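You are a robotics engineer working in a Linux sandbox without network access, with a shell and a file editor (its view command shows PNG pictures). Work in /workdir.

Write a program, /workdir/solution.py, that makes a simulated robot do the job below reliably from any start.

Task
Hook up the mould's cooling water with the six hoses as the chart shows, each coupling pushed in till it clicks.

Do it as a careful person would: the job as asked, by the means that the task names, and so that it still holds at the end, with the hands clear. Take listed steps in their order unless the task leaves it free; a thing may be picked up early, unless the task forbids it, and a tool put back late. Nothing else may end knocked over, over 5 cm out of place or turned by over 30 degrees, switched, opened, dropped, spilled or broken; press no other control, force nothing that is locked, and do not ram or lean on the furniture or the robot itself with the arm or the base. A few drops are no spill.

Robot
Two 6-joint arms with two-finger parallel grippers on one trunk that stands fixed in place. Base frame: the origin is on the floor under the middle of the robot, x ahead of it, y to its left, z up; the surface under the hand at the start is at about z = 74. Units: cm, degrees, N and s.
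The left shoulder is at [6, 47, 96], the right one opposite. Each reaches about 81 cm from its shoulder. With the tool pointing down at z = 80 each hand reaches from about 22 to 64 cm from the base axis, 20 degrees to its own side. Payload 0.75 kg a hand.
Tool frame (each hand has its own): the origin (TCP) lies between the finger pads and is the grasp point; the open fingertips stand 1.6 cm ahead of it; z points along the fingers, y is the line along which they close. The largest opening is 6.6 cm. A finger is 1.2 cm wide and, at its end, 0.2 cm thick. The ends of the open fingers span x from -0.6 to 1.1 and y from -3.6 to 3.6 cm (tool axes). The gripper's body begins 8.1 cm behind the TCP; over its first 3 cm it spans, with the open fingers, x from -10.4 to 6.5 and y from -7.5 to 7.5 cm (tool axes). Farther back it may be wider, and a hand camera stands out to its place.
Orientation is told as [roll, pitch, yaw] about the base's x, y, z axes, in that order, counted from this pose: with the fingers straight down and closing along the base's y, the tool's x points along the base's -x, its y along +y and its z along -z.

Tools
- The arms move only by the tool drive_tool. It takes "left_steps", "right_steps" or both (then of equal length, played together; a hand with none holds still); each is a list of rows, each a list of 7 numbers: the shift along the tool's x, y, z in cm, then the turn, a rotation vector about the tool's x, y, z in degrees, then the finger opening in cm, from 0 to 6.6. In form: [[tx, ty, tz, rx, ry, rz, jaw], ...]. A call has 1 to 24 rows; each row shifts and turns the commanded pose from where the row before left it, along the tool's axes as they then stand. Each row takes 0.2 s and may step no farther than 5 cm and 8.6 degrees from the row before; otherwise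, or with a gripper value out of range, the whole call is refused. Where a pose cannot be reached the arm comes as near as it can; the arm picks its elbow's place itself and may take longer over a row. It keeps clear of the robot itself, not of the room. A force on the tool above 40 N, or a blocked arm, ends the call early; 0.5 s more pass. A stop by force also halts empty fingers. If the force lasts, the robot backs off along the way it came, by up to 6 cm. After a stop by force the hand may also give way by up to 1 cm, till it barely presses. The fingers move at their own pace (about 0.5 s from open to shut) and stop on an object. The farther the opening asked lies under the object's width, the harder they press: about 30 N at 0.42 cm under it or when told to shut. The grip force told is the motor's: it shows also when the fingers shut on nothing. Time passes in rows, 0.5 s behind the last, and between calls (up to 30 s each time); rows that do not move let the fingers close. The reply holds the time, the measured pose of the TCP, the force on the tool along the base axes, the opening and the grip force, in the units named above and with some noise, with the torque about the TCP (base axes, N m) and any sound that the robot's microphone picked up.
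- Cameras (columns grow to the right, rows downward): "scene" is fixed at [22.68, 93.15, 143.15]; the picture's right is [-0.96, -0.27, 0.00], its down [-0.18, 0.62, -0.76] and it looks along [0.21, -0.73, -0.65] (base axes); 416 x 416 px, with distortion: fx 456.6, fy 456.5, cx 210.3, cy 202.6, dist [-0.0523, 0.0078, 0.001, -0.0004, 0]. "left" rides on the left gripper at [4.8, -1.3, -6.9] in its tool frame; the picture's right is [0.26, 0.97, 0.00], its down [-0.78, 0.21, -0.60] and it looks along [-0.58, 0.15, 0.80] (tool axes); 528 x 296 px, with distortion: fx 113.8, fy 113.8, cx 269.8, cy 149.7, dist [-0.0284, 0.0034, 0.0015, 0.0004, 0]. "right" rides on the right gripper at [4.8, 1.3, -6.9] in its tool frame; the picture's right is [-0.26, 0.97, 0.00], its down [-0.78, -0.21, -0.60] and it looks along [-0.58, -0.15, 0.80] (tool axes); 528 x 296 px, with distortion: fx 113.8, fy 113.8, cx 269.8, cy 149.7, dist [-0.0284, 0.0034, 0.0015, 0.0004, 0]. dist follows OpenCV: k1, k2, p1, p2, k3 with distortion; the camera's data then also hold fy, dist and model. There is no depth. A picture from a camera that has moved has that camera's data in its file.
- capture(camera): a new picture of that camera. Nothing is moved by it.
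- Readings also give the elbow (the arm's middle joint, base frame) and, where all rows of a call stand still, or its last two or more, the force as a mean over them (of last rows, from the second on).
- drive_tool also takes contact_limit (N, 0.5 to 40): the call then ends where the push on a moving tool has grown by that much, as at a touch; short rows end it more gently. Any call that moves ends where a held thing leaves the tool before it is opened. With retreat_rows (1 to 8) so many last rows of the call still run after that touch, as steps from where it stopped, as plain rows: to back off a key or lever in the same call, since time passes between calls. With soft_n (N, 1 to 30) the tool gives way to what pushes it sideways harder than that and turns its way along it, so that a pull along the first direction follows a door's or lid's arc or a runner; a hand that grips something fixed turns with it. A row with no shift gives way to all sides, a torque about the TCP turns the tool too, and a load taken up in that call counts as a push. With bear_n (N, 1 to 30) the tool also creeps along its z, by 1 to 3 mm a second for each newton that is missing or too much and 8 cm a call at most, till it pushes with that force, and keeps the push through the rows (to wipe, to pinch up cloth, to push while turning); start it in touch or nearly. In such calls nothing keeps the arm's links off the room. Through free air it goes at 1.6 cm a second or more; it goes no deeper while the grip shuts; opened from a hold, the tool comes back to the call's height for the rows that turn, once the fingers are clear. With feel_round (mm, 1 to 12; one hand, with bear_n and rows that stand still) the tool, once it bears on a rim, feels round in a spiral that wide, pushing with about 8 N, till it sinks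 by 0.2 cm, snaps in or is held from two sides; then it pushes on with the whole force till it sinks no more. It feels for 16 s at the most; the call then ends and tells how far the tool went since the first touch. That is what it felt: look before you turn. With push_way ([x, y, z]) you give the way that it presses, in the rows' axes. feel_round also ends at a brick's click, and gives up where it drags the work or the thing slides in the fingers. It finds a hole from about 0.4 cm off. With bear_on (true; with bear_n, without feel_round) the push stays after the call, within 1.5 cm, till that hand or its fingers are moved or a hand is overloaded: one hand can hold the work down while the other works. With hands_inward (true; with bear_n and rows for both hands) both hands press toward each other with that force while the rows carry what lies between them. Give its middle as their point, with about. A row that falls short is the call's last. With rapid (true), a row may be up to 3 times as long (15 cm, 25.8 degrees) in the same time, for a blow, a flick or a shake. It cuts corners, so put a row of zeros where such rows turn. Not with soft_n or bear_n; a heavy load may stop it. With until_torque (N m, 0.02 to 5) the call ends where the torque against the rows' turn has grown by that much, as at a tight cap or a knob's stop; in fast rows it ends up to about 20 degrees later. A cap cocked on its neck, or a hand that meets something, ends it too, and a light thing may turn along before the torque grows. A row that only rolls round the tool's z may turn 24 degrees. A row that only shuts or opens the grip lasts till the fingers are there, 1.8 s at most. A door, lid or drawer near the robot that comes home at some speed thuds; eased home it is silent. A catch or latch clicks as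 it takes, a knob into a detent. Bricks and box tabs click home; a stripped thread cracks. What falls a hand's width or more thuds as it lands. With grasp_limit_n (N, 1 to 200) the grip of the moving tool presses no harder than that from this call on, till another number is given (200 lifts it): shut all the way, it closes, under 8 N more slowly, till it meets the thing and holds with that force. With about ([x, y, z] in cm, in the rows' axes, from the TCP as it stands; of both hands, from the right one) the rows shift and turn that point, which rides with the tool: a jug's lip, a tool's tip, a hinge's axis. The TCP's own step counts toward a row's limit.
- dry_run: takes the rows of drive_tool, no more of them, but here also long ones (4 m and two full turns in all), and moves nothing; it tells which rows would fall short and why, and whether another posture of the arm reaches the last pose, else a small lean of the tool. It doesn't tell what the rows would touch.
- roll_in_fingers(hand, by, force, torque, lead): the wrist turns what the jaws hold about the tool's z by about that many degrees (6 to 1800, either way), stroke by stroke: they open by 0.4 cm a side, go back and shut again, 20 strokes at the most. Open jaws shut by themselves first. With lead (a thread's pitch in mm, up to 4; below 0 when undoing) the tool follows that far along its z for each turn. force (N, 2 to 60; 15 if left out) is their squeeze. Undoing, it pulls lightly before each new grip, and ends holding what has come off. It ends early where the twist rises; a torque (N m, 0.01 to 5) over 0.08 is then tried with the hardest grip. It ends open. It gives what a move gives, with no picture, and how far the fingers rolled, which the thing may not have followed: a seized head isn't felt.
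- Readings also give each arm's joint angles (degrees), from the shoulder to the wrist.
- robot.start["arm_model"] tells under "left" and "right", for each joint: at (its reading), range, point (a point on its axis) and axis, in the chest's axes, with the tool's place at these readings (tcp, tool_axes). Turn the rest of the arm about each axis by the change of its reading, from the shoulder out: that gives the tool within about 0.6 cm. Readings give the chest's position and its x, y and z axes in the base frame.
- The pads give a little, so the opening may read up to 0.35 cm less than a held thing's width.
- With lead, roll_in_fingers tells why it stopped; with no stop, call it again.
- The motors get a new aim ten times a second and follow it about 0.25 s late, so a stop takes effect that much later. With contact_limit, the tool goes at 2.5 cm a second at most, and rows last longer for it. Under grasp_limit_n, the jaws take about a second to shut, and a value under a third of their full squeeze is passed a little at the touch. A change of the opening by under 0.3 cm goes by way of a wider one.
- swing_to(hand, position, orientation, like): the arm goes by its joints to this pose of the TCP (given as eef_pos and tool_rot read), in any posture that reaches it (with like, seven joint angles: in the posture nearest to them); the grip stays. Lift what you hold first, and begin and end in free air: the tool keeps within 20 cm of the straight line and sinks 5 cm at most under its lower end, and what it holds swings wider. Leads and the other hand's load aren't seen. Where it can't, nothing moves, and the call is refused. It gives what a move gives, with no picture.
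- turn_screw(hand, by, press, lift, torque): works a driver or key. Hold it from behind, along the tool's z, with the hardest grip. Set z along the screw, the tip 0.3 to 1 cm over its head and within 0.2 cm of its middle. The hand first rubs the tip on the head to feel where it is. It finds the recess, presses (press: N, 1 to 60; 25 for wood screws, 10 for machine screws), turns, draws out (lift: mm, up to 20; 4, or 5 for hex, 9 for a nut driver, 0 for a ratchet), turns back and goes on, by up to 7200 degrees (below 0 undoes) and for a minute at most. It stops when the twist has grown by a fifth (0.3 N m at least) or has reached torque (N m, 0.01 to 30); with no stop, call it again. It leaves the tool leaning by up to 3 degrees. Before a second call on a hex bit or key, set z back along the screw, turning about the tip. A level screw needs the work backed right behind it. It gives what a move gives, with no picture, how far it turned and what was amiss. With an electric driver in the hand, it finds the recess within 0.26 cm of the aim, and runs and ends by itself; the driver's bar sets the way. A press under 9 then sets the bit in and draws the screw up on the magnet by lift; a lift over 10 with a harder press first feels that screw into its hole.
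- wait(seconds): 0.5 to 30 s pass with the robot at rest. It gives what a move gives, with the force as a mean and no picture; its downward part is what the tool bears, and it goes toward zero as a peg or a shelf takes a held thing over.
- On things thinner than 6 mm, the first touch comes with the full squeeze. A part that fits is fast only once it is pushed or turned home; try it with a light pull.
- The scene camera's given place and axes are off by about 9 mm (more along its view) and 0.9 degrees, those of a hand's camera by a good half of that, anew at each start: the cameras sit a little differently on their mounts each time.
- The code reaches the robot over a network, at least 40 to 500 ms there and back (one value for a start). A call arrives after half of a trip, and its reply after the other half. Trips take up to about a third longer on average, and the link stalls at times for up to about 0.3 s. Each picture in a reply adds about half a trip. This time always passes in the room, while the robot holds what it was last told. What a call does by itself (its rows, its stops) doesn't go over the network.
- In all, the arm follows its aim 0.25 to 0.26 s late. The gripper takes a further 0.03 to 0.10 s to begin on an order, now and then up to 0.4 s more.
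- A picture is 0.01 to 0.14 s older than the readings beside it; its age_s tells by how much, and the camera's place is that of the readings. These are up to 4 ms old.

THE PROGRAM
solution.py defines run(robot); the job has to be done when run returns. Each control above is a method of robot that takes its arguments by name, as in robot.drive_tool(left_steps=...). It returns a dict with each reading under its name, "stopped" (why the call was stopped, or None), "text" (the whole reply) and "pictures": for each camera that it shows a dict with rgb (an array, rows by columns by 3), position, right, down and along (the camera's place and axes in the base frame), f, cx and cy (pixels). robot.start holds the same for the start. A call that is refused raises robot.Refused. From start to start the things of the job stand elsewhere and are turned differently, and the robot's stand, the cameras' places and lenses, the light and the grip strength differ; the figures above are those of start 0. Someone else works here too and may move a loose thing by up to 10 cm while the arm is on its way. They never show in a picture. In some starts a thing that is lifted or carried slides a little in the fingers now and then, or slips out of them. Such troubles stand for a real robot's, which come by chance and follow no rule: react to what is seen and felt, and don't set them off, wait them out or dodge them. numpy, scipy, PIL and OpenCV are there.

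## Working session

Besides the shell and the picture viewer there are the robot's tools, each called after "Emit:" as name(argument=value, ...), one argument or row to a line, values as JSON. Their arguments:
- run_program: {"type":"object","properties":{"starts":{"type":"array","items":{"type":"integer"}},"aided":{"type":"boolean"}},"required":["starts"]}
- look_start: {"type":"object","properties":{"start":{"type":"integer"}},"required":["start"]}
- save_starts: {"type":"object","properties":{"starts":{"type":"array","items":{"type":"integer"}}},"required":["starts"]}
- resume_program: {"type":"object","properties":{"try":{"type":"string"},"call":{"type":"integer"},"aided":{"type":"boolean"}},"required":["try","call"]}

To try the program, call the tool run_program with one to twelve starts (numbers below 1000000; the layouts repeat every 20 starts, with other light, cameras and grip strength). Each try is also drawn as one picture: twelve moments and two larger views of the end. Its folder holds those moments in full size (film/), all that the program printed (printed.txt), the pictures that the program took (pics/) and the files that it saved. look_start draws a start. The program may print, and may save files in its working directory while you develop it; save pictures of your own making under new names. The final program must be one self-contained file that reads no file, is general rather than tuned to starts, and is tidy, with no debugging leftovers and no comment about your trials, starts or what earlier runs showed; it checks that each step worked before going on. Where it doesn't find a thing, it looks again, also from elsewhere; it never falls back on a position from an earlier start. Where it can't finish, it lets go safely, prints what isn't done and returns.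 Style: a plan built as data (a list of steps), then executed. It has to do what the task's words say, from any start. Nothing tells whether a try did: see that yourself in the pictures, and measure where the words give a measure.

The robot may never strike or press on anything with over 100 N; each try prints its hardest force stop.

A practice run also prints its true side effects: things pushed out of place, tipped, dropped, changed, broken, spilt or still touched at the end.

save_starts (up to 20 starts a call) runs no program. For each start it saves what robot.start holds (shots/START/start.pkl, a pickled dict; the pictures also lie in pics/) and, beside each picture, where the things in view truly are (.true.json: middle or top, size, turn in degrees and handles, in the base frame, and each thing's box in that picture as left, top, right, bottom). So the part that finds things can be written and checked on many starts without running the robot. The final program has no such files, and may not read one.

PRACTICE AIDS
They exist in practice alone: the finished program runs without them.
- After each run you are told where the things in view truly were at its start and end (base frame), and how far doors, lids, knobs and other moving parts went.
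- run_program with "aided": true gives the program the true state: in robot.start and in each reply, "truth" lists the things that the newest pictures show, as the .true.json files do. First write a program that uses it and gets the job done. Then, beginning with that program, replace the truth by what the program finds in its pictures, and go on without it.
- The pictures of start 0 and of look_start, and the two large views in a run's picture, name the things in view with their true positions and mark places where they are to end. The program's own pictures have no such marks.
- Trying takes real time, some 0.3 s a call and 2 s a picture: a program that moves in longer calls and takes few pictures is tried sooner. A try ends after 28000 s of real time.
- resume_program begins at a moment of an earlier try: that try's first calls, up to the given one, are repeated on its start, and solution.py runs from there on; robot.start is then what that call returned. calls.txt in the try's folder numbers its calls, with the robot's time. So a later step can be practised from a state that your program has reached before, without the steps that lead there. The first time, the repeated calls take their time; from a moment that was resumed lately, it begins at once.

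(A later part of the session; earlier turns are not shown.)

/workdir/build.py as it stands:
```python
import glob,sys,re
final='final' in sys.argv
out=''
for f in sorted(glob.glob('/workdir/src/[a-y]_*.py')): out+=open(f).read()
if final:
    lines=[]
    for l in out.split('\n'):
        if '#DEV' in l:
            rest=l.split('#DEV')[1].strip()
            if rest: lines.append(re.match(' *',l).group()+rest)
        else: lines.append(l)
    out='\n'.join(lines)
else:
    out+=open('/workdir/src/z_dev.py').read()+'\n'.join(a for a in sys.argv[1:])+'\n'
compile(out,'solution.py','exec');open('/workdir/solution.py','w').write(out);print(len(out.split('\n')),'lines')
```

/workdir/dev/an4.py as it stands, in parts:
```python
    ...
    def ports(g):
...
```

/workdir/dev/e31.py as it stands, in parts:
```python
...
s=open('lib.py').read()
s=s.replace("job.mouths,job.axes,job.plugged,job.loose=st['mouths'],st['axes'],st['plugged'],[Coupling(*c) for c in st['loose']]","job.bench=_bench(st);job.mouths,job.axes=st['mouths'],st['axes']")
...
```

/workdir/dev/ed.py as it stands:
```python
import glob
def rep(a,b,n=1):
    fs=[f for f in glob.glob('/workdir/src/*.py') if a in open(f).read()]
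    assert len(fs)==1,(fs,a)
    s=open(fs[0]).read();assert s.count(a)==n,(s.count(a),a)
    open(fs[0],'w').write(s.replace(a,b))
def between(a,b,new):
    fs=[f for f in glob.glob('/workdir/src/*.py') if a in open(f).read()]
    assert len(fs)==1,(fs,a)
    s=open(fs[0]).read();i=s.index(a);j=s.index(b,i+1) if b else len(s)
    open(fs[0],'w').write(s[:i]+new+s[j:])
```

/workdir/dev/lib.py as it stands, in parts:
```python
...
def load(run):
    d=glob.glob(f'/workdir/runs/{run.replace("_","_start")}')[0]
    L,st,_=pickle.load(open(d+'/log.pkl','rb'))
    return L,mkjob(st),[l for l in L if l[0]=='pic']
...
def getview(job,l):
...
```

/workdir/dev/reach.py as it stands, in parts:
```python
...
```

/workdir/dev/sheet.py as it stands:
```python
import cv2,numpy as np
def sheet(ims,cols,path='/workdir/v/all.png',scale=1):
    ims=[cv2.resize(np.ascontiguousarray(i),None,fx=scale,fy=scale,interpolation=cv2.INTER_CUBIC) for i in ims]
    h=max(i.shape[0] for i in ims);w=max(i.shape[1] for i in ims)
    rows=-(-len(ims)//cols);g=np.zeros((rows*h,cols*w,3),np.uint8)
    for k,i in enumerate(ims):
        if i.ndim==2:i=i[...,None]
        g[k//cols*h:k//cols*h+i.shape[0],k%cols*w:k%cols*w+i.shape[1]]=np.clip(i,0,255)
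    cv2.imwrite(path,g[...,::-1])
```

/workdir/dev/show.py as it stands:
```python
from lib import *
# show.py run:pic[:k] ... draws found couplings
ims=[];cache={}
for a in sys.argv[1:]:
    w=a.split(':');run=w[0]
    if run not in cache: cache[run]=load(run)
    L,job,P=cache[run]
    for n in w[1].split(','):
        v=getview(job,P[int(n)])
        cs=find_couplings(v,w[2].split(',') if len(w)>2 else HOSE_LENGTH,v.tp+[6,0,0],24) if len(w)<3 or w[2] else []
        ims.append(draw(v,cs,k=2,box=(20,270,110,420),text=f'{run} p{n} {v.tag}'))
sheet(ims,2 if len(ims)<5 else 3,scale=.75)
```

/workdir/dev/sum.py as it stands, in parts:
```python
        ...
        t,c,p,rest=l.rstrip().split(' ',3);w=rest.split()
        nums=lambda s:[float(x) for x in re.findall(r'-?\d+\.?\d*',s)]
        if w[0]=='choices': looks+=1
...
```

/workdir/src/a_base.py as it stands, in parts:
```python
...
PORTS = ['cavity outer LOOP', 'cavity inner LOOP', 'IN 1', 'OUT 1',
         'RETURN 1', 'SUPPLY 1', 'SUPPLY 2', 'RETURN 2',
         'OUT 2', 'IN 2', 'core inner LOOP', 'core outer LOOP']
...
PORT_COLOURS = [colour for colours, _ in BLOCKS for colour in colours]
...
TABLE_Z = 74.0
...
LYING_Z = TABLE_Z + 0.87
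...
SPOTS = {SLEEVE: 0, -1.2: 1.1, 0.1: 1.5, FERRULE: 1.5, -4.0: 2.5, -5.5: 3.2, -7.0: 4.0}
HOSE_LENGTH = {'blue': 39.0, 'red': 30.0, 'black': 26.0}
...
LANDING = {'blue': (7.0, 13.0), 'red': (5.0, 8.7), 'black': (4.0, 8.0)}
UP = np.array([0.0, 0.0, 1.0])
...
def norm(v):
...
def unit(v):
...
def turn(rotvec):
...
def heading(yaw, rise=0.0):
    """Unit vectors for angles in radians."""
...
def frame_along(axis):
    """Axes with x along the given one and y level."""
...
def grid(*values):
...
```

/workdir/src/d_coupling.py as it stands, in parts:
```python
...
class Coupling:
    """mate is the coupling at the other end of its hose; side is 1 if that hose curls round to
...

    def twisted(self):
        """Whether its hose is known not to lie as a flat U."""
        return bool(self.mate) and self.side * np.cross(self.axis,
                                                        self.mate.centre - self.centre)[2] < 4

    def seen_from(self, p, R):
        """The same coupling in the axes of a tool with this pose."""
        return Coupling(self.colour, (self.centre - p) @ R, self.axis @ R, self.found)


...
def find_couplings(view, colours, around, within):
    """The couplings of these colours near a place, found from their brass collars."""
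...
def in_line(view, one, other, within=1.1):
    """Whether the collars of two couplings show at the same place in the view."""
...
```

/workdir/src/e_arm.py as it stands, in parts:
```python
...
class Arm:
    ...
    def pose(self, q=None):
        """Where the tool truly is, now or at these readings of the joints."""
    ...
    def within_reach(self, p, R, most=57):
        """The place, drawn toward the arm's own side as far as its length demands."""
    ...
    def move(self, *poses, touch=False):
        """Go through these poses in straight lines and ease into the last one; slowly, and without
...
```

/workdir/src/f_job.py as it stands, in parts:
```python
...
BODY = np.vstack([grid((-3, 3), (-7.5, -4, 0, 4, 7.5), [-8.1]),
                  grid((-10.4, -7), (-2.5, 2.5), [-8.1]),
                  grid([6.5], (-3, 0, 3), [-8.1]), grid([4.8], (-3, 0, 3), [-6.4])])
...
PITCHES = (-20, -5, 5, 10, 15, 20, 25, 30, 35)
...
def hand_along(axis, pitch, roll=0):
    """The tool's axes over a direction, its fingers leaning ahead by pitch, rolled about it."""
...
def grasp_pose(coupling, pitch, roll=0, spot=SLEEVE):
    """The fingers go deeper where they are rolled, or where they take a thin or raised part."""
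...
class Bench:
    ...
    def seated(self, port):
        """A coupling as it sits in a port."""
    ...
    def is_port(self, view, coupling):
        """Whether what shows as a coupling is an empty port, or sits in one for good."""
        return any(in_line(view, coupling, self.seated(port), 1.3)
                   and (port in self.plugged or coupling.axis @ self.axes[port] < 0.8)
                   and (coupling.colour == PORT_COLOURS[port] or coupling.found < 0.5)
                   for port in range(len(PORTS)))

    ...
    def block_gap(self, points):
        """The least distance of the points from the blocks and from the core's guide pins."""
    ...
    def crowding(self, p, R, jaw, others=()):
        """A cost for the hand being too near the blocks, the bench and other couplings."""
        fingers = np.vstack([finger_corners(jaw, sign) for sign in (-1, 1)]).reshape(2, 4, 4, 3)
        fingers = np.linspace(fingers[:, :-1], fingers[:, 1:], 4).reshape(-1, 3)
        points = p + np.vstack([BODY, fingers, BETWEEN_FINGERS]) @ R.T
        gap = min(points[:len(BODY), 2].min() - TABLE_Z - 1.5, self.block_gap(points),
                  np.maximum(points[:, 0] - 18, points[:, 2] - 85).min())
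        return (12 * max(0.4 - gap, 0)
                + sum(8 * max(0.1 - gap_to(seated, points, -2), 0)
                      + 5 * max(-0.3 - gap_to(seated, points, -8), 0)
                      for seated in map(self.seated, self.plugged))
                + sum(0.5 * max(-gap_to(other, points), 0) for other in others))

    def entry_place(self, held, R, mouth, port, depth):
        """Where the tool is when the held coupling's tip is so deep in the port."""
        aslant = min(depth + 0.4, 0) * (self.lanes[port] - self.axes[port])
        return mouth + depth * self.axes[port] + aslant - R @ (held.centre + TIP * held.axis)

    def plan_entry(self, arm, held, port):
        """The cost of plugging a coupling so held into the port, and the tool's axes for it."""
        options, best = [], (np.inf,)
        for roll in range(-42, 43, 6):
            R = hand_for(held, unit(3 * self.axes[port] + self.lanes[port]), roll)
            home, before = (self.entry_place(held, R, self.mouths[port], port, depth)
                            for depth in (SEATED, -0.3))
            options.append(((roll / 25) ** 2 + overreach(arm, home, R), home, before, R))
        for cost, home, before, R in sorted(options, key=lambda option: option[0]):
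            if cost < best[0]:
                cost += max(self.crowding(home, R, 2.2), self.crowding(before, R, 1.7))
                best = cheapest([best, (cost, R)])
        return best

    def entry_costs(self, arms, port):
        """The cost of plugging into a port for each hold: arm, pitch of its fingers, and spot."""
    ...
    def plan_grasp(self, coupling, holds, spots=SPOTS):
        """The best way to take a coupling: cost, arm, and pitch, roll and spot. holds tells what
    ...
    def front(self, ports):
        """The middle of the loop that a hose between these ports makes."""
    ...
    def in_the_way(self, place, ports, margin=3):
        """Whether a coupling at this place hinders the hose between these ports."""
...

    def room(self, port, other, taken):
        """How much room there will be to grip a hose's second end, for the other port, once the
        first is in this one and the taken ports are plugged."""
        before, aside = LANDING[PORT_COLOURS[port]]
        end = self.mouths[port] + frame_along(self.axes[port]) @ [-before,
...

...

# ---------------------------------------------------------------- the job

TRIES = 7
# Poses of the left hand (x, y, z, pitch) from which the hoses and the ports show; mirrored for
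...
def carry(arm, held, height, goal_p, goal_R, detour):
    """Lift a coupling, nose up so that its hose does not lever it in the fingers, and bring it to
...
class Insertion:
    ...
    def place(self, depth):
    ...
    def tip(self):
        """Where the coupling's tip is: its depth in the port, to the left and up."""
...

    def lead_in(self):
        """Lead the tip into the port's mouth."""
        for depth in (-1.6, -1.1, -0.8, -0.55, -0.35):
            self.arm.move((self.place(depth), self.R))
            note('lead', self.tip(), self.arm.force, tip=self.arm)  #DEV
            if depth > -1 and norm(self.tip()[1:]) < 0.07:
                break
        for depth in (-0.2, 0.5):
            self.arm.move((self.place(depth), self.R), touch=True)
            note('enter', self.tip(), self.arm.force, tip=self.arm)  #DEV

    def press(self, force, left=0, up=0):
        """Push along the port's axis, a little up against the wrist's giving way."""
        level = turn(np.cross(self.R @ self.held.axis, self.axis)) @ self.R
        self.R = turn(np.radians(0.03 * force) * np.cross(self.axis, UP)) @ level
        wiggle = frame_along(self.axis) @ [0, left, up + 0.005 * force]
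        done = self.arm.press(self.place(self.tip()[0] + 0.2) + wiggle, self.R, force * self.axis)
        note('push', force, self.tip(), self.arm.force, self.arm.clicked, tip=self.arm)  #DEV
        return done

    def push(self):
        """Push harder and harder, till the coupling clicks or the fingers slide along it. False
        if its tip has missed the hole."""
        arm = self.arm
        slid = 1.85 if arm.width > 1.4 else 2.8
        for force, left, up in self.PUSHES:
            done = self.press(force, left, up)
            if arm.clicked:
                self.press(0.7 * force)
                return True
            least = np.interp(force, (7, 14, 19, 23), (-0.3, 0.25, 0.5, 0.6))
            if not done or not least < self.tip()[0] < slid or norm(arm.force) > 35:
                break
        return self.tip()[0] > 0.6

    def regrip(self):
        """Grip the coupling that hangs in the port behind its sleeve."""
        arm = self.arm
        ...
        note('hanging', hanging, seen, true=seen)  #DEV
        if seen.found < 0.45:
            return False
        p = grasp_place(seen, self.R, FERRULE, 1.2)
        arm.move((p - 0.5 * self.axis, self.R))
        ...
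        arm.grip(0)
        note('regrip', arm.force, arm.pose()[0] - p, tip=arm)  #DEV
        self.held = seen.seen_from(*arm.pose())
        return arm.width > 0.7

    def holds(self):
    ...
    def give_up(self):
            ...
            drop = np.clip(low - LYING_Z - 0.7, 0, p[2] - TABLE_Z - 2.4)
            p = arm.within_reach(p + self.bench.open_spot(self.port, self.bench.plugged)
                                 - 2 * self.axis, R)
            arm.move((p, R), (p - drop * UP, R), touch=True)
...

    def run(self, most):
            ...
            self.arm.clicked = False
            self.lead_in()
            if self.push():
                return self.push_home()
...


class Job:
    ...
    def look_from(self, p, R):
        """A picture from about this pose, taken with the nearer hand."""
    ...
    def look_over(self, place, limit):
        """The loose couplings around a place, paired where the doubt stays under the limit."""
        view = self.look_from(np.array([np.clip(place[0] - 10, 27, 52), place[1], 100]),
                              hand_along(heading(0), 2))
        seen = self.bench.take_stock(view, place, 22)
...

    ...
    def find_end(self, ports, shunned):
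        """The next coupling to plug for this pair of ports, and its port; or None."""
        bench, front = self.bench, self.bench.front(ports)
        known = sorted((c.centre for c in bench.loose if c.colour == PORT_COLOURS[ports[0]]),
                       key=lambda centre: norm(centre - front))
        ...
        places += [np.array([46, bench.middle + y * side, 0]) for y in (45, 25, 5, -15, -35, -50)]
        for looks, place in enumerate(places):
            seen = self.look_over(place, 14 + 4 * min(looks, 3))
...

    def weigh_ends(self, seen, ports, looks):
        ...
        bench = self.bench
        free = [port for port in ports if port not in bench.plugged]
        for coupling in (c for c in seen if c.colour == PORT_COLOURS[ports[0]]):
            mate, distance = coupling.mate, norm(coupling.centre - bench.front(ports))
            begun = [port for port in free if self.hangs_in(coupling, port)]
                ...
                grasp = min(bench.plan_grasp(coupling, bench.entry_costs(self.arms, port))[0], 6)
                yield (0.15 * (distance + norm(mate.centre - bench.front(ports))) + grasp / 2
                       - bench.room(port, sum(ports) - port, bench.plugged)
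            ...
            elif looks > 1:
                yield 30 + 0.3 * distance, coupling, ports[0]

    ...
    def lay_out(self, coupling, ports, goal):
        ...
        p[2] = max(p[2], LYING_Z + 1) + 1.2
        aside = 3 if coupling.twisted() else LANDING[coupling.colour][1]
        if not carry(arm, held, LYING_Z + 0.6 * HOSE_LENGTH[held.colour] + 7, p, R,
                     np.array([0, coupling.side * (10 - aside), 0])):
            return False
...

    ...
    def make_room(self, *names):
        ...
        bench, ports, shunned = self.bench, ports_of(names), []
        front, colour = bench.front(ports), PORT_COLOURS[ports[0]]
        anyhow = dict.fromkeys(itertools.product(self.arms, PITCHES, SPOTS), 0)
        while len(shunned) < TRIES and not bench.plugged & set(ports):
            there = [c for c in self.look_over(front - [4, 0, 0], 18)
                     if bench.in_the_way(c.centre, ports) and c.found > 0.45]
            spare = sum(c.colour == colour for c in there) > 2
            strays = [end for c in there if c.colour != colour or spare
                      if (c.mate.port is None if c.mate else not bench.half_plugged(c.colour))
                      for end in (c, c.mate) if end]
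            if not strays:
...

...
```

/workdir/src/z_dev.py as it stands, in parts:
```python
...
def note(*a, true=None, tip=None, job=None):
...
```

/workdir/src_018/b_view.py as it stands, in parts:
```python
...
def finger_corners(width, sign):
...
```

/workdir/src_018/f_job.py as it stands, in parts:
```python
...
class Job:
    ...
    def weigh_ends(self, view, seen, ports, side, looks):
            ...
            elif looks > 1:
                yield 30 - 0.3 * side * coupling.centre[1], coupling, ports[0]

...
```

View /workdir/v/all.png

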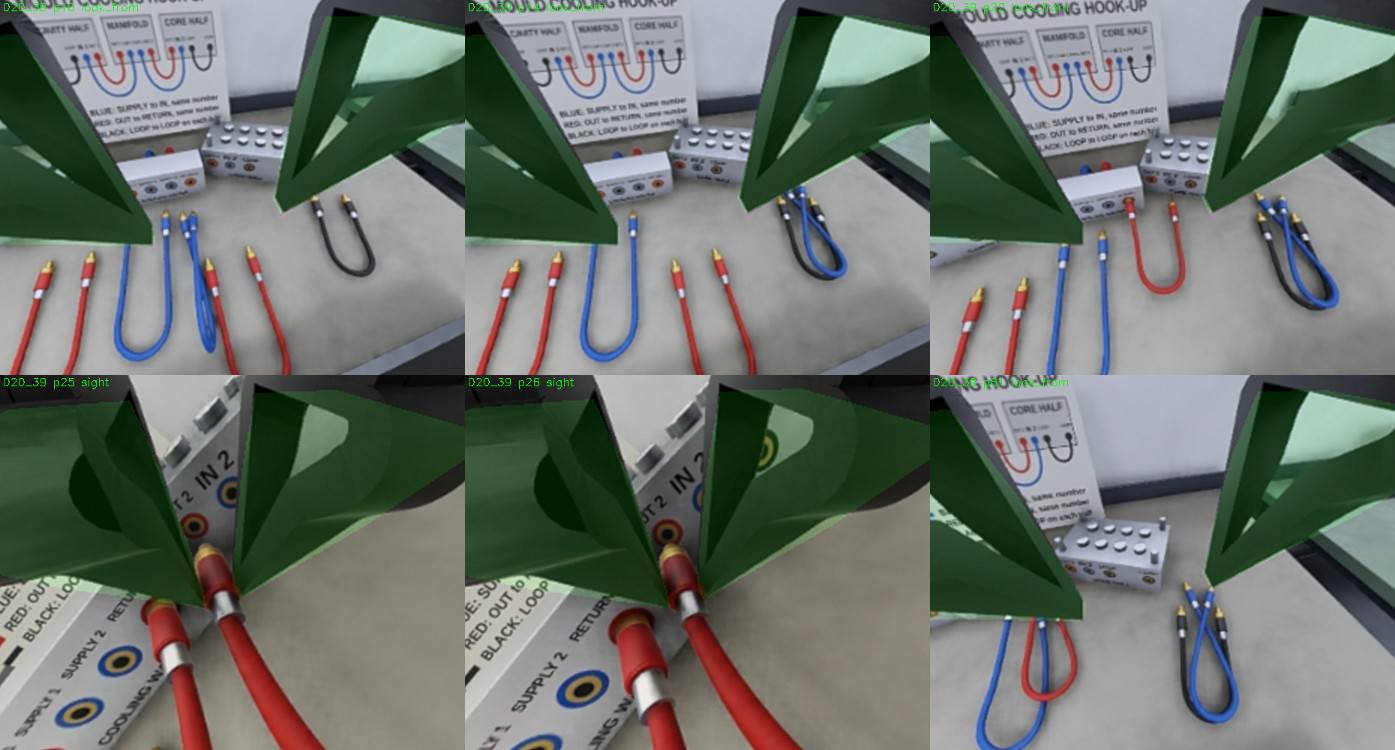

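```bash
cd /workdir/dev && sed -n '/c152 p37 ===/,$p' ../runs/020_start22/notes.txt | grep -v "doubt\|EXTRA\|lead\|choices\|hover\|near\|down\|width" | cut -c1-150 | sed 's/ False//;s/  */ /g' | head -62; python3 - <<'E'
from lib import *
L,job,P=load('020_39')
print([Coupling(*c) for c in [l for l in L if l[0]=='state'][0][2]['loose']])
v=getview(job,P[5]);print(v.p,find_couplings(v,HOSE_LENGTH,v.p+[17,0,0],26))
L,job,P=load('020_22');print(job.mouths[2],np.degrees(np.arcsin(job.axes[2])))
E
```

```text
261 c152 p37 === plug 2 u(54.62 -22.02 75.08 y-12 r-2 f0.68)
261 c152 p37 grasp 2.42 right 35 0 -0.70
265 c154 p38 grasp 2.80 35 0 spot -0.70
276 c161 p40 held [-0.25 0.02 1.87] [ 1.17 34.15] 0.67 u(53.95 1.76 78.28 y19 r2 f1.00) TRUE u(53.50 2.00 78.30 y20 r1 f1.00)
276 c161 p40 port [-0.05 0. 0.04] 0.96 [61.07 3.14 78.2 ]
276 c161 p40 entry 1.59 5.68
278 c163 p41 held [-0.23 0.03 1.82] [ 0.86 34.41] 0.71 u(55.21 1.92 78.25 y18 r-1 f1.00) TRUE u(54.80 2.20 78.20 y18 r-1 f1.00)
278 c163 p41 port [-0.08 0. 0.03] 0.86 [61.05 3.13 78.18]
283 c167 p41 enter [-0.23 -0.13 -0.01] [-12. -11.4 2.8] w1.64 TIP [60.44 3.28 78.2 ] y19 r0
285 c168 p41 enter [0.38 0.01 0. ] [-17.8 -14.6 3.8] w1.64 TIP [61.05 3.53 78.25] y18 r-1
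286 c169 p41 push 7 [ 0.6 -0.01 0.02] [10.1 10.9 -2. ] w1.64 TIP [61.24 3.68 78.2 ] y19 r0
287 c170 p41 push 14 [ 0.85 -0.11 0.24] [-25.9 -17. 2.4] w1.64 TIP [61.45 3.63 78.24] y18 r-3
288 c171 p41 push 19 [ 1.06 -0.08 0.22] [-30.4 -19.8 2.8] w1.64 TIP [61.55 3.63 78.24] y18 r-3
293 c175 p42 hanging u(59.16 2.49 78.21 y19 r2 f1.00) u(59.10 2.24 78.20 y23 r1 f0.33) TRUE u(58.80 2.60 78.20 y23 r0 f1.00)
294 c177 p43 hanging u(59.16 2.49 78.21 y19 r2 f1.00) u(59.10 2.23 78.21 y23 r1 f0.45) TRUE u(58.80 2.60 78.20 y23 r0 f1.00)
296 c179 p44 hanging u(59.16 2.49 78.21 y19 r2 f1.00) u(59.09 2.22 78.23 y23 r1 f0.37) TRUE u(58.80 2.60 78.20 y23 r0 f1.00)
297 c181 p45 hanging u(59.16 2.49 78.21 y19 r2 f1.00) u(59.09 2.27 78.21 y23 r1 f0.46) TRUE u(58.80 2.60 78.20 y23 r0 f1.00)
302 c184 p45 regrip [ 4.9 5.3 -0.2] [0.02 0.02 0.23] w1.1 TIP [61.58 3.72 78.15] y22 r-1
302 c185 p45 push 7 [0.93 0.08 0.08] [-23. -17.8 3.9] w1.1 TIP [61.57 3.68 78.2 ] y17 r-2
303 c186 p45 push 14 [1.01 0.14 0.14] [-14.2 -7.3 2.9] w1.09 TIP [61.59 3.68 78.14] y15 r-3
304 c187 p45 push 19 [1.04 0.14 0.14] [-24. -15.4 3.2] w1.09 TIP [61.59 3.68 78.14] y15 r-3
305 c188 p45 push 23 [1.24 0.05 0.32] [-20. -9.6 1.7] w1.1 TIP [61.68 3.72 78.19] y16 r-4
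306 c189 p45 push 25 [1.42 0.04 0.35] [-32. -18.9 0.7] w1.09 TIP [61.79 3.67 78.19] y15 r-4
308 c192 p45 PULL -1.79 [ 9.8 6.6 -4. ] w1.1 TIP [60.08 3.23 77.14] y16 r-3
316 c195 p45 FAILED 2
320 c198 p46 === plug 2 u(48.97 -2.39 76.84 y75 r-12 f0.72)
320 c198 p46 grasp 2.40 right 35 0 -0.70
326 c200 p47 grasp 5.24 35 0 spot -0.70
337 c207 p49 held [-0.16 0.02 1.16] [ 1.28 34.07] 0.70 u(53.61 1.18 78.19 y20 r1 f1.00) TRUE u(53.30 1.50 78.10 y20 r2 f1.00)
337 c207 p49 port [-0.11 0. 0.02] 0.90 [61.1 3.14 78.17]
337 c207 p49 entry 3.77 5.68
339 c209 p50 held [-0.19 0.05 1.2 ] [ 1.49 33.49] 0.72 u(55.39 1.98 78.38 y19 r1 f1.00) TRUE u(55.00 2.30 78.40 y18 r1 f1.00)
339 c209 p50 port [-0.09 0. 0.03] 0.79 [61.08 3.14 78.18]
346 c213 p50 enter [-0.1 -0.12 -0.03] [-12.9 -12. 4.4] w1.65 TIP [60.65 3.33 78.1 ] y18 r0
347 c214 p50 enter [0.39 0.07 0.03] [-18.5 -14.4 5.5] w1.65 TIP [61.04 3.68 78.25] y19 r1
348 c215 p50 push 7 [ 0.57 0.06 -0.01] [-24.1 -15.8 5.9] w1.65 TIP [61.27 3.68 78.15] y17 r-1
349 c216 p50 push 14 [0.75 0.07 0.01] [-3.7 -3.8 3.7] w1.65 TIP [61.38 3.73 78.25] y16 r-1
354 c220 p51 hanging u(59.19 2.50 78.21 y19 r2 f1.00) u(59.27 2.14 78.27 y27 r0 f0.42) TRUE u(58.60 2.40 78.30 y26 r-3 f1.00)
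356 c222 p52 hanging u(59.19 2.50 78.21 y19 r2 f1.00) u(59.12 2.14 78.25 y27 r1 f0.58) TRUE u(58.50 2.40 78.30 y25 r-2 f1.00)
360 c225 p52 regrip [ 8.6 5.8 -2.1] [-0.18 0.16 0.51] w1.1 TIP [61.17 3.62 78.19] y22 r-4
362 c226 p52 push 7 [ 0.94 -0.15 0.27] [-18.8 -15.1 2.8] w1.1 TIP [61.38 3.57 78.13] y15 r-7
362 c227 p52 push 14 [ 0.96 -0.08 0.3 ] [-15.9 -8.8 2.9] w1.1 TIP [61.38 3.57 78.13] y15 r-7
363 c228 p52 push 19 [ 0.97 -0.07 0.36] [-20.8 -10.9 4. ] w1.1 TIP [61.38 3.57 78.23] y15 r-7
364 c229 p52 push 23 [1.04 0.01 0.46] [-19.8 -9.6 1.8] w1.1 TIP [61.38 3.62 78.18] y14 r-8
365 c230 p52 push 25 [ 1.11 -0.01 0.53] [-27.6 -15.6 1.7] w1.1 TIP [61.38 3.62 78.13] y14 r-9
365 c231 p52 push 26 [ 1.31 -0.09 0.68] [-28. -15.9 2. ] w1.05 TIP [61.37 3.61 78.18] y14 r-10
366 c232 p52 push 26 [ 1.27 -0.08 0.58] [-0.3 -1.9 0.5] w1.08 TIP [61.37 3.61 78.08] y14 r-10
369 c235 p52 PULL -1.80 [11.5 7.8 -5.4] w1.09 TIP [59.55 3.42 77.23] y16 r-9
377 c238 p52 FAILED 2
382 c241 p53 === plug 2 u(48.56 -2.33 75.65 y81 r-8 f0.70)
382 c241 p53 grasp 2.41 right 35 0 -0.70
387 c243 p54 grasp 5.48 35 0 spot -0.70
400 c251 p56 held [-0.24 0.08 1.19] [ 1.59 33.92] 0.60 u(53.91 1.39 78.33 y20 r1 f1.00) TRUE u(53.60 1.70 78.30 y19 r1 f1.00)
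400 c251 p56 port [-0.1 0. 0.04] 0.86 [61.12 3.18 78.18]
400 c251 p56 entry 3.68 5.68
402 c253 p57 held [-0.22 0.04 1.12] [ 1.48 33.86] 0.63 u(55.27 2.04 78.38 y18 r-0 f1.00) TRUE u(55.00 2.40 78.30 y18 r0 f1.00)
402 c253 p57 port [-0.09 0. 0.03] 0.81 [61.09 3.14 78.18]
410 c258 p57 enter [-0.28 0.04 -0.08] [-13.4 -12.8 2.2] w1.66 TIP [60.55 3.43 78. ] y18 r0
411 c259 p57 enter [0.34 0.07 0.02] [-18.1 -16.7 4.2] w1.66 TIP [61.05 3.63 78.2 ] y18 r0
412 c260 p57 push 7 [0.58 0.06 0.03] [-15.2 -10.9 2.6] w1.66 TIP [61.35 3.73 78.25] y18 r1
413 c261 p57 push 14 [0.73 0.03 0.06] [-25. -17.4 2.2] w1.66 TIP [61.44 3.78 78.2 ] y19 r0
414 c262 p57 push 19 [ 0.99 -0.01 0.14] [-9.3 -2.6 0.8] w1.67 TIP [61.74 3.78 78.15] y19 r-1
[d(33.92 -22.00 74.63 y2 r7 f0.87), d(34.08 -29.87 74.24 y0 r4 f0.94), d(40.61 -1.38 74.52 y-0 r-1 f0.82), u(45.21 -15.65 76.00 y-2 r-6 f0.71), u(43.35 -19.42 76.58 y7 r-5 f0.61), d(40.77 5.71 74.58 y0 r-2 f0.85), u(45.79 -8.37 75.77 y-3 r-4 f0.68), a(40.96 -47.13 75.82 y-21 r-6 f0.91), a(38.83 -53.87 75.68 y-21 r-6 f0.85), a(50.84 25.76 74.74 y-6 r-3 f0.60), a(52.12 32.50 75.40 y-14 r-3 f0.75)]
[ 30.23 -37.31 106.  ] [d(33.82 -21.84 74.83 y0 r2 f0.93), d(33.94 -29.49 74.58 y-2 r2 f0.94), a(40.96 -47.13 75.82 y-21 r-6 f0.91), a(38.83 -53.87 75.68 y-21 r-6 f0.85), u(46.61 -14.91 74.30 y-16 r16 f0.83), u(44.82 -20.51 74.86 y-7 r-19 f0.55)]
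[60.9   3.18 78.2 ] [71.26 18.74  0.  ]
```

```bash
cd /workdir/dev && cat > push2.py <<'E'
import sys,re
from lib import *
for run in sys.argv[1:]:
    d='/workdir/runs/'+run.replace('_','_start');job=load(run)[1];s=''
    for l in open(d+'/notes.txt'):
        w=l.split()[3:];n=[float(x) for x in re.findall(r'-?\d+\.?\d*',' '.join(w))]
        if w[:2]==['===','plug']: port=int(w[2]);yaw=np.degrees(np.arcsin(job.axes[port][1]));s+=f'\n{run[4:]}>{port}'
        if w[0]=='grasp' and w[2] in('left','right'): s+=w[2][0]
        if w[0]=='entry': s+=f' h{h:.0f}'
        if w[0]=='held': h=n[4]
        if w[0]=='regrip': s+=' RG'
        if w[0]=='push' and n[0]>=14 and len(n)>9 and not s.endswith('!'): s+=f' |{n[0]:.0f}: {n[1]:.1f} {n[2]*100:.0f},{n[3]*100:.0f} y{n[-2]-yaw:.0f} r{n[-1]:.0f}'+('!' if 'True' in l else '')
    print(s)
E
python3 push2.py 020_22 020_34 020_39 | grep -v "^22>2"; sed -n '/c105 p28 ===/,/c129/p' ../runs/020_start34/notes.txt | grep -v doubt | cut -c1-170;  python3 show.py 020_34:14,15,17,28,32,36
```

```text
lr
22>4r h28 |14: 0.9 -1,1 y1 r-1 |19: 1.0 0,2 y1 r-1 |23: 1.3 3,9 y1 r-2 |25: 1.4 1,17 y1 r-3!
22>3l h26 |14: 0.7 22,6 y-3 r-1 |19: 0.9 8,6 y-1 r-1 |23: 1.4 5,3 y0 r-1!
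22>5r h14 |14: 0.8 5,1 y-0 r1 |19: 1.0 5,11 y-0 r0 |23: 1.3 3,25 y1 r-1!
r
34>9r h30 |14: 0.8 4,15 y1 r-1 |19: 1.0 6,23 y2 r-2 |23: 1.2 3,28 y2 r-3!
34>6r h19 |14: 0.8 11,24 y1 r-3 |19: 1.0 11,23 y1 r-2 |23: 1.3 12,27 y1 r-2!
34>8l h33
34>8r h15 |14: 0.6 6,1 y2 r1 |19: 0.8 9,20 y1 r-2 |23: 1.0 11,27 y-0 r-3 |25: 1.2 13,25 y1 r-3!
34>7r h23 |14: 0.7 19,14 y-0 r0 |19: 0.8 22,19 y-0 r0 |23: 1.1 21,33 y1 r-2!
rr
39>7r h17 |14: 0.7 -5,5 y2 r1 |19: 0.9 -5,12 y2 r0 |23: 1.3 -3,21 y2 r-1!
39>8r h20 h20
39>8r h18 h18 h18
39>8r h18 h18 |14: 0.1 -9,-59 y3 r1 h20 |14: -0.1 -19,-21 y1 r0
39>8r
39>6r h17 |14: 0.7 -1,16 y1 r0 |19: 1.1 4,17 y1 r0 |23: 1.4 2,15 y1 r0!
190 c105 p28 === plug 8 d(46.40 13.64 74.75 y8 r-3 f0.84)
190 c105 p28 grasp 4.59 left 15 0 -0.70
195 c107 p29 hover d(46.46 13.81 74.88 y9 r-3 f0.93) TRUE u(46.10 13.70 74.90 y8 r0 f1.00)
195 c107 p29 grasp 2.23 35 0 spot -1.20
198 c109 p30 near d(46.27 13.77 75.04 y9 r-2 f0.88) TRUE u(46.10 13.70 74.90 y8 r0 f1.00)
202 c111 p30 down [-0.07 -0.01 -0.03] [-3.7  4.1  3.3]
203 c112 p30 width 1.65 [-1.5  2.8  1.2] 29.00
210 c115 p31 held [-1.04 -0.01  2.17] [ 0.36 32.98] 0.61 d(49.18 -15.26 78.72 y1 r5 f1.00) TRUE u(48.30 -15.40 78.00 y-3 r4 f1.00)
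210 c115 p31 port [0. 0. 0.] 0.00 [ 55.72 -19.24  78.2 ]
210 c115 p31 entry 58.46 4.50
215 c117 p31 FAILED 8
221 c119 p31 RESYNC [ -8.44  -1.34   1.19   5.82  -3.42 -15.32]
221 c120 p32 choices []
224 c122 p33 choices []
226 c124 p34 choices []
229 c126 p35 choices []
```

View /workdir/v/all.png

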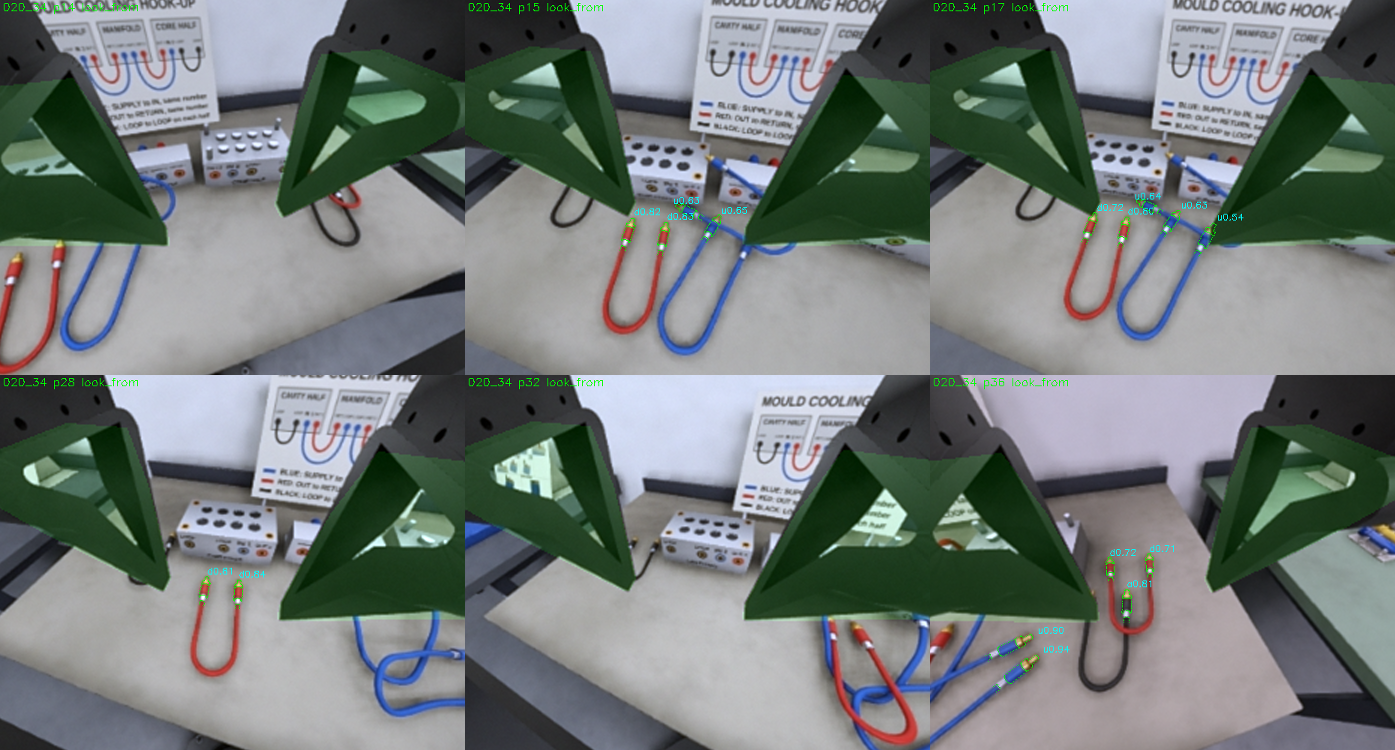

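```bash
cd /workdir/dev && cat > e33.py <<'E'
from ed import *
between("    def twisted(self):","    def seen_from",'''    def twisted(self):
        """Whether its hose stands on edge, both ends side by side, instead of lying flat."""
        return (bool(self.mate) and norm(self.mate.centre - self.centre) < 4.5
                and self.axis @ self.mate.axis > 0.88)

''')
rep('''        return any(in_line(view, coupling, self.seated(port), 1.3)
                   and (port in self.plugged or coupling.axis @ self.axes[port] < 0.8)
                   and (coupling.colour == PORT_COLOURS[port] or coupling.found < 0.5)
                   for port in range(len(PORTS)))''','''        return any(in_line(view, coupling, self.seated(port), 1.3)
                   and (port in self.plugged or coupling.axis @ self.axes[port] < 0.8)
                   and ((coupling.colour == 'red') == (colour == 'red') or coupling.found < 0.55)
                   for port, colour in enumerate(PORT_COLOURS))''')
rep('''        gap = min(points[:len(BODY), 2].min() - TABLE_Z - 1.5, self.block_gap(points),
                  np.maximum(points[:, 0] - 18, points[:, 2] - 85).min())
        return (12 * max(0.4 - gap, 0)
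''','''        body = points[:len(BODY)]
        gap = min(body[:, 2].min() - TABLE_Z - 1.5, self.block_gap(body),
                  np.maximum(body[:, 0] - 18, body[:, 2] - 85).min())
        return (12 * max(0.4 - gap, 0) + 12 * max(0.4 - self.block_gap(points[len(BODY):]), 0)
''')
rep("aslant = min(depth + 0.4, 0) * (self.lanes[port] - self.axes[port])","aslant = 2 * np.clip(depth + 0.4, -1.4, 0) * (self.lanes[port] - self.axes[port])")
rep("cost += max(self.crowding(home, R, 2.2), self.crowding(before, R, 1.7))","cost += 0.6 * (self.crowding(home, R, 2.2) + self.crowding(before, R, 1.7))")
between("    def room(self","\n\n# ---------------------------------------------------------------- the job",'''    def elbow_room(self, place, taken):
        """How far a place lies from the lines of the taken ports; 6 cm are enough."""
        return min([abs(np.cross(self.axes[port], place - self.mouths[port])[2])
                    for port in taken] + [6])

    def room(self, port, other, taken):
        """How much room there will be to grip a hose's second end, for the other port, once the
        first is in this one and the taken ports are plugged."""
        before, aside = LANDING[PORT_COLOURS[port]] * np.array([1, np.sign(port - other)])
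        end = self.mouths[port] + frame_along(self.axes[port]) @ [-before, aside, 0]
        ahead = (self.mouths[other] - end) @ self.axes[other]
        return min(self.elbow_room(end, taken), 5) + 0.6 * min(ahead - 3.2, 0)

    def open_spot(self, port, taken):
        """A place before a port where a coupling lies clear of the taken ones."""
        places = self.mouths[port] + grid([-8], sorted(np.arange(-4, 4.1, 0.5), key=abs),
                                          [0]) @ frame_along(self.axes[port]).T
        return max(places, key=lambda place: self.elbow_room(place, taken))

    def landing_detour(self, port, other):
        """Where beside its port a hose's first end comes down, so that the second one, which
        hangs from it, comes to lie clear of the plugged couplings."""
        if not {other - 1, other + 1} & self.plugged:
            return np.zeros(3)
        side = np.cross(UP, self.axes[port]) * np.sign(port - other)
        aside = (self.open_spot(other, self.plugged | {port}) - self.mouths[port]) @ side
        return (side * np.clip(1.35 * (aside - LANDING[PORT_COLOURS[port]][1] - 1), -7.5, 5)
                + 2 * self.axes[port])
''')
rep('''            p = arm.within_reach(p + self.bench.open_spot(self.port, self.bench.plugged)
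                                 - 2 * self.axis, R)''','''            spot = self.bench.open_spot(self.port, self.bench.plugged) - self.axis
            p = arm.within_reach(np.r_[(spot - R @ self.held.centre)[:2], p[2]], R)''')
between("    def lead_in(self):","    def regrip(self)",'''    def lead_in(self):
        """Lead the tip into the port's mouth. False if something is in the way."""
        for depth in (-1.8, -1.2, -0.8, -0.55, -0.35):
            done = self.arm.move((self.place(depth), self.R))
            note('lead', self.tip(), self.arm.force, tip=self.arm)  #DEV
            if not done or self.tip()[0] < depth - 0.9:
                return False
            if depth > -1 and norm(self.tip()[1:]) < 0.07:
                break
        self.arm.move((self.place(-0.2), self.R), touch=True)
        note('enter', self.tip(), self.arm.force, tip=self.arm)  #DEV
        self.arm.move((self.place(0.5), self.R), touch=True)
        note('enter', self.tip(), self.arm.force, tip=self.arm)  #DEV
        return True

    def push(self):
        """Push harder and harder along the port's axis, till the coupling clicks or the fingers
        slide along it. False if its tip has missed the hole."""
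        arm, axes, drift, stops = self.arm, frame_along(self.axis), np.zeros(3), 0
        slid = 1.85 if arm.width > 1.4 else 2.8
        self.R = turn(np.cross(self.R @ self.held.axis, self.axis + 0.01 * UP)) @ self.R
        for force, left, up in self.PUSHES:
            aim = np.array([0, left, up + 0.003 * force])
            for share in (1, 0.7):
                stops += not arm.press(self.place(self.tip()[0] + 0.2) + axes @ (aim - drift),
                                       self.R, share * force * self.axis)
                note('push', force, self.tip(), arm.force, arm.clicked, tip=arm)  #DEV
                if not arm.clicked:
                    break
            drift += (self.tip() - aim) * [0, 0.4, 0.4] * (left == up == 0)
            least = np.interp(force, (7, 14, 19, 23), (-0.3, 0.25, 0.5, 0.6))
            if arm.clicked or stops > 2 or not least < self.tip()[0] < slid:
                break
        return arm.clicked or self.tip()[0] > 0.6

''')
rep("        if seen.found < 0.45:\n            return False\n        p = grasp_place","        if seen.found < 0.3:\n            return False\n        p = grasp_place")
rep('''        self.held = seen.seen_from(*arm.pose())
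        return arm.width > 0.7''','''        held = seen.seen_from(*arm.pose())
        self.held = Coupling(held.colour, held.centre * [1, 0, 1], unit(held.axis * [1, 0, 1]))
        return arm.width > 0.7''')
rep('''        view = self.look_from(np.array([np.clip(place[0] - 10, 27, 52), place[1], 100]),
                              hand_along(heading(0), 2))''','''        p = np.array([np.clip(place[0] - 11, 27, 52), place[1], 98])
        view = self.look_from(p, hand_along(heading(0), np.clip(1.6 * (place[0] - p[0]), 2, 18)))''')
between("        bench, front = self.bench, self.bench.front(ports)\n        known","        for looks, place in",'''        bench, places = self.bench, [self.bench.front(ports)]
        side = np.sign(places[0][1] - bench.middle)
        known = sorted((c.centre for c in bench.loose if c.colour == PORT_COLOURS[ports[0]]),
                       key=lambda centre: -side * centre[1])[:2]
        if known and not bench.plugged & set(ports):
            places = [np.mean([c for c in known if norm(c - known[0]) < 25], axis=0) - [4, 0, 0]]
        places += [places[0] + shift for shift in ([0, 7, 0], [0, -7, 0], [8, 0, 0])]
        places += [np.array([46, bench.middle + y * side, 0]) for y in (45, 25, 5, -15, -35, -50)]
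''')
rep('''        free = [port for port in ports if port not in bench.plugged]
''','''        free = [port for port in ports if port not in bench.plugged]
        side = np.sign(bench.front(ports)[1] - bench.middle)
''')
rep("yield (0.15 * (distance + norm(mate.centre - bench.front(ports))) + grasp / 2","yield (grasp / 2 - 0.15 * side * (coupling.centre[1] + mate.centre[1])")
rep("yield 30 + 0.3 * distance, coupling, ports[0]","yield 30 - 0.3 * side * coupling.centre[1], coupling, ports[0]")
rep('''        aside = 3 if coupling.twisted() else LANDING[coupling.colour][1]
        if not carry(arm, held, LYING_Z + 0.6 * HOSE_LENGTH[held.colour] + 7, p, R,
                     np.array([0, coupling.side * (10 - aside), 0])):''','''        if not carry(arm, held, LYING_Z + 0.6 * HOSE_LENGTH[held.colour] + 7, p, R, np.zeros(3)):''')
between("        front, colour = bench.front(ports), PORT_COLOURS[ports[0]]\n        anyhow","            strays = [",'''        front, colour = bench.front(ports), PORT_COLOURS[ports[0]]
        anyhow = dict.fromkeys(itertools.product(self.arms, PITCHES, SPOTS), 0)
        while len(shunned) < TRIES and not bench.plugged & set(ports):
            there = [c for c in self.look_over(front - [3, 0, 0], 18) if c.found > 0.5
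                     and bench.in_the_way(c.centre, ports) and bench.block_gap(c.centre) > 0.3]
            beyond = [c for c in bench.loose if not bench.in_the_way(c.centre, ports)
                      and (c.centre[1] - front[1]) * (front[1] - bench.middle) > 0]
            spare = sum(c.colour == colour for c in there + beyond) > 2
''')
E
python3 e33.py; python3 t34.py | grep "^\(2\|13\|19\) " 2>&1 | tail -3; cat > t37.py <<'E'
from reach import *
for r in ('019_13','019_19','020_39'):
    L,job,P=load(r);b=job.bench;b.plugged={7};b.loose=[]
    h=b.entry_costs(job.arms,8);c=Coupling('red',np.array([46,-35,LYING_Z]),heading(0.))
    g=b.plan_grasp(c,h);cp=b.seated(8);held=cp.seen_from(*grasp_pose(cp,g[2][0],0,g[2][2]));k,R=b.plan_entry(g[1],held,8)
    fingers=np.vstack([finger_corners(1.66, sign) for sign in (-1, 1)]).reshape(2, 4, 4, 3)
    fingers=np.linspace(fingers[:, :-1], fingers[:, 1:], 8).reshape(-1, 3)
    print(g[2],k,np.degrees(np.arcsin(R[2,1])),np.array([b.block_gap(b.entry_place(held,R,b.mouths[8],8,d)+fingers@R.T) for d in (1.4,.5,-.3,-.8,-1.2,-1.8,-2.2,-2.6)]),b.open_spot(8,{7}))
E
python3 t37.py
```

```text
(15, 0, -1.2) 2.8111959543961222 29.999999999925528 [0.35 0.22 0.38 0.34 0.57 1.15 1.51 1.88] [ 47.37 -12.68  78.2 ]
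(25, 0, 0.1) 6.697104495174949 35.99999999990623 [ 0.36  0.05 -0.09  0.02  0.15  0.32  0.22  0.2 ] [ 48.57 -28.32  78.2 ]
(25, 0, 0.1) 6.791561608629572 35.99999999990624 [ 0.35  0.04 -0.09  0.03  0.14  0.31  0.21  0.21] [ 48.53 -28.23  78.2 ]Traceback (most recent call last):
  File "/workdir/dev/t34.py", line 14, in <module>
    c=b.entry_costs(job.arms,port);(arm,pitch)=key=min(c,key=lambda q:c[q]+((q[1]-14)/20)**2)
                                   ^^^^^^^^^^^
ValueError: too many values to unpack (expected 2)
```

```bash
cd /workdir/dev && python3 - <<'E'
from ed import *
rep('''            self.lead_in()
            if self.push():''','''            if self.lead_in() and self.push():''')
E
cd .. && python3 build.py TRIES=4
```

```text
1640 lines
```

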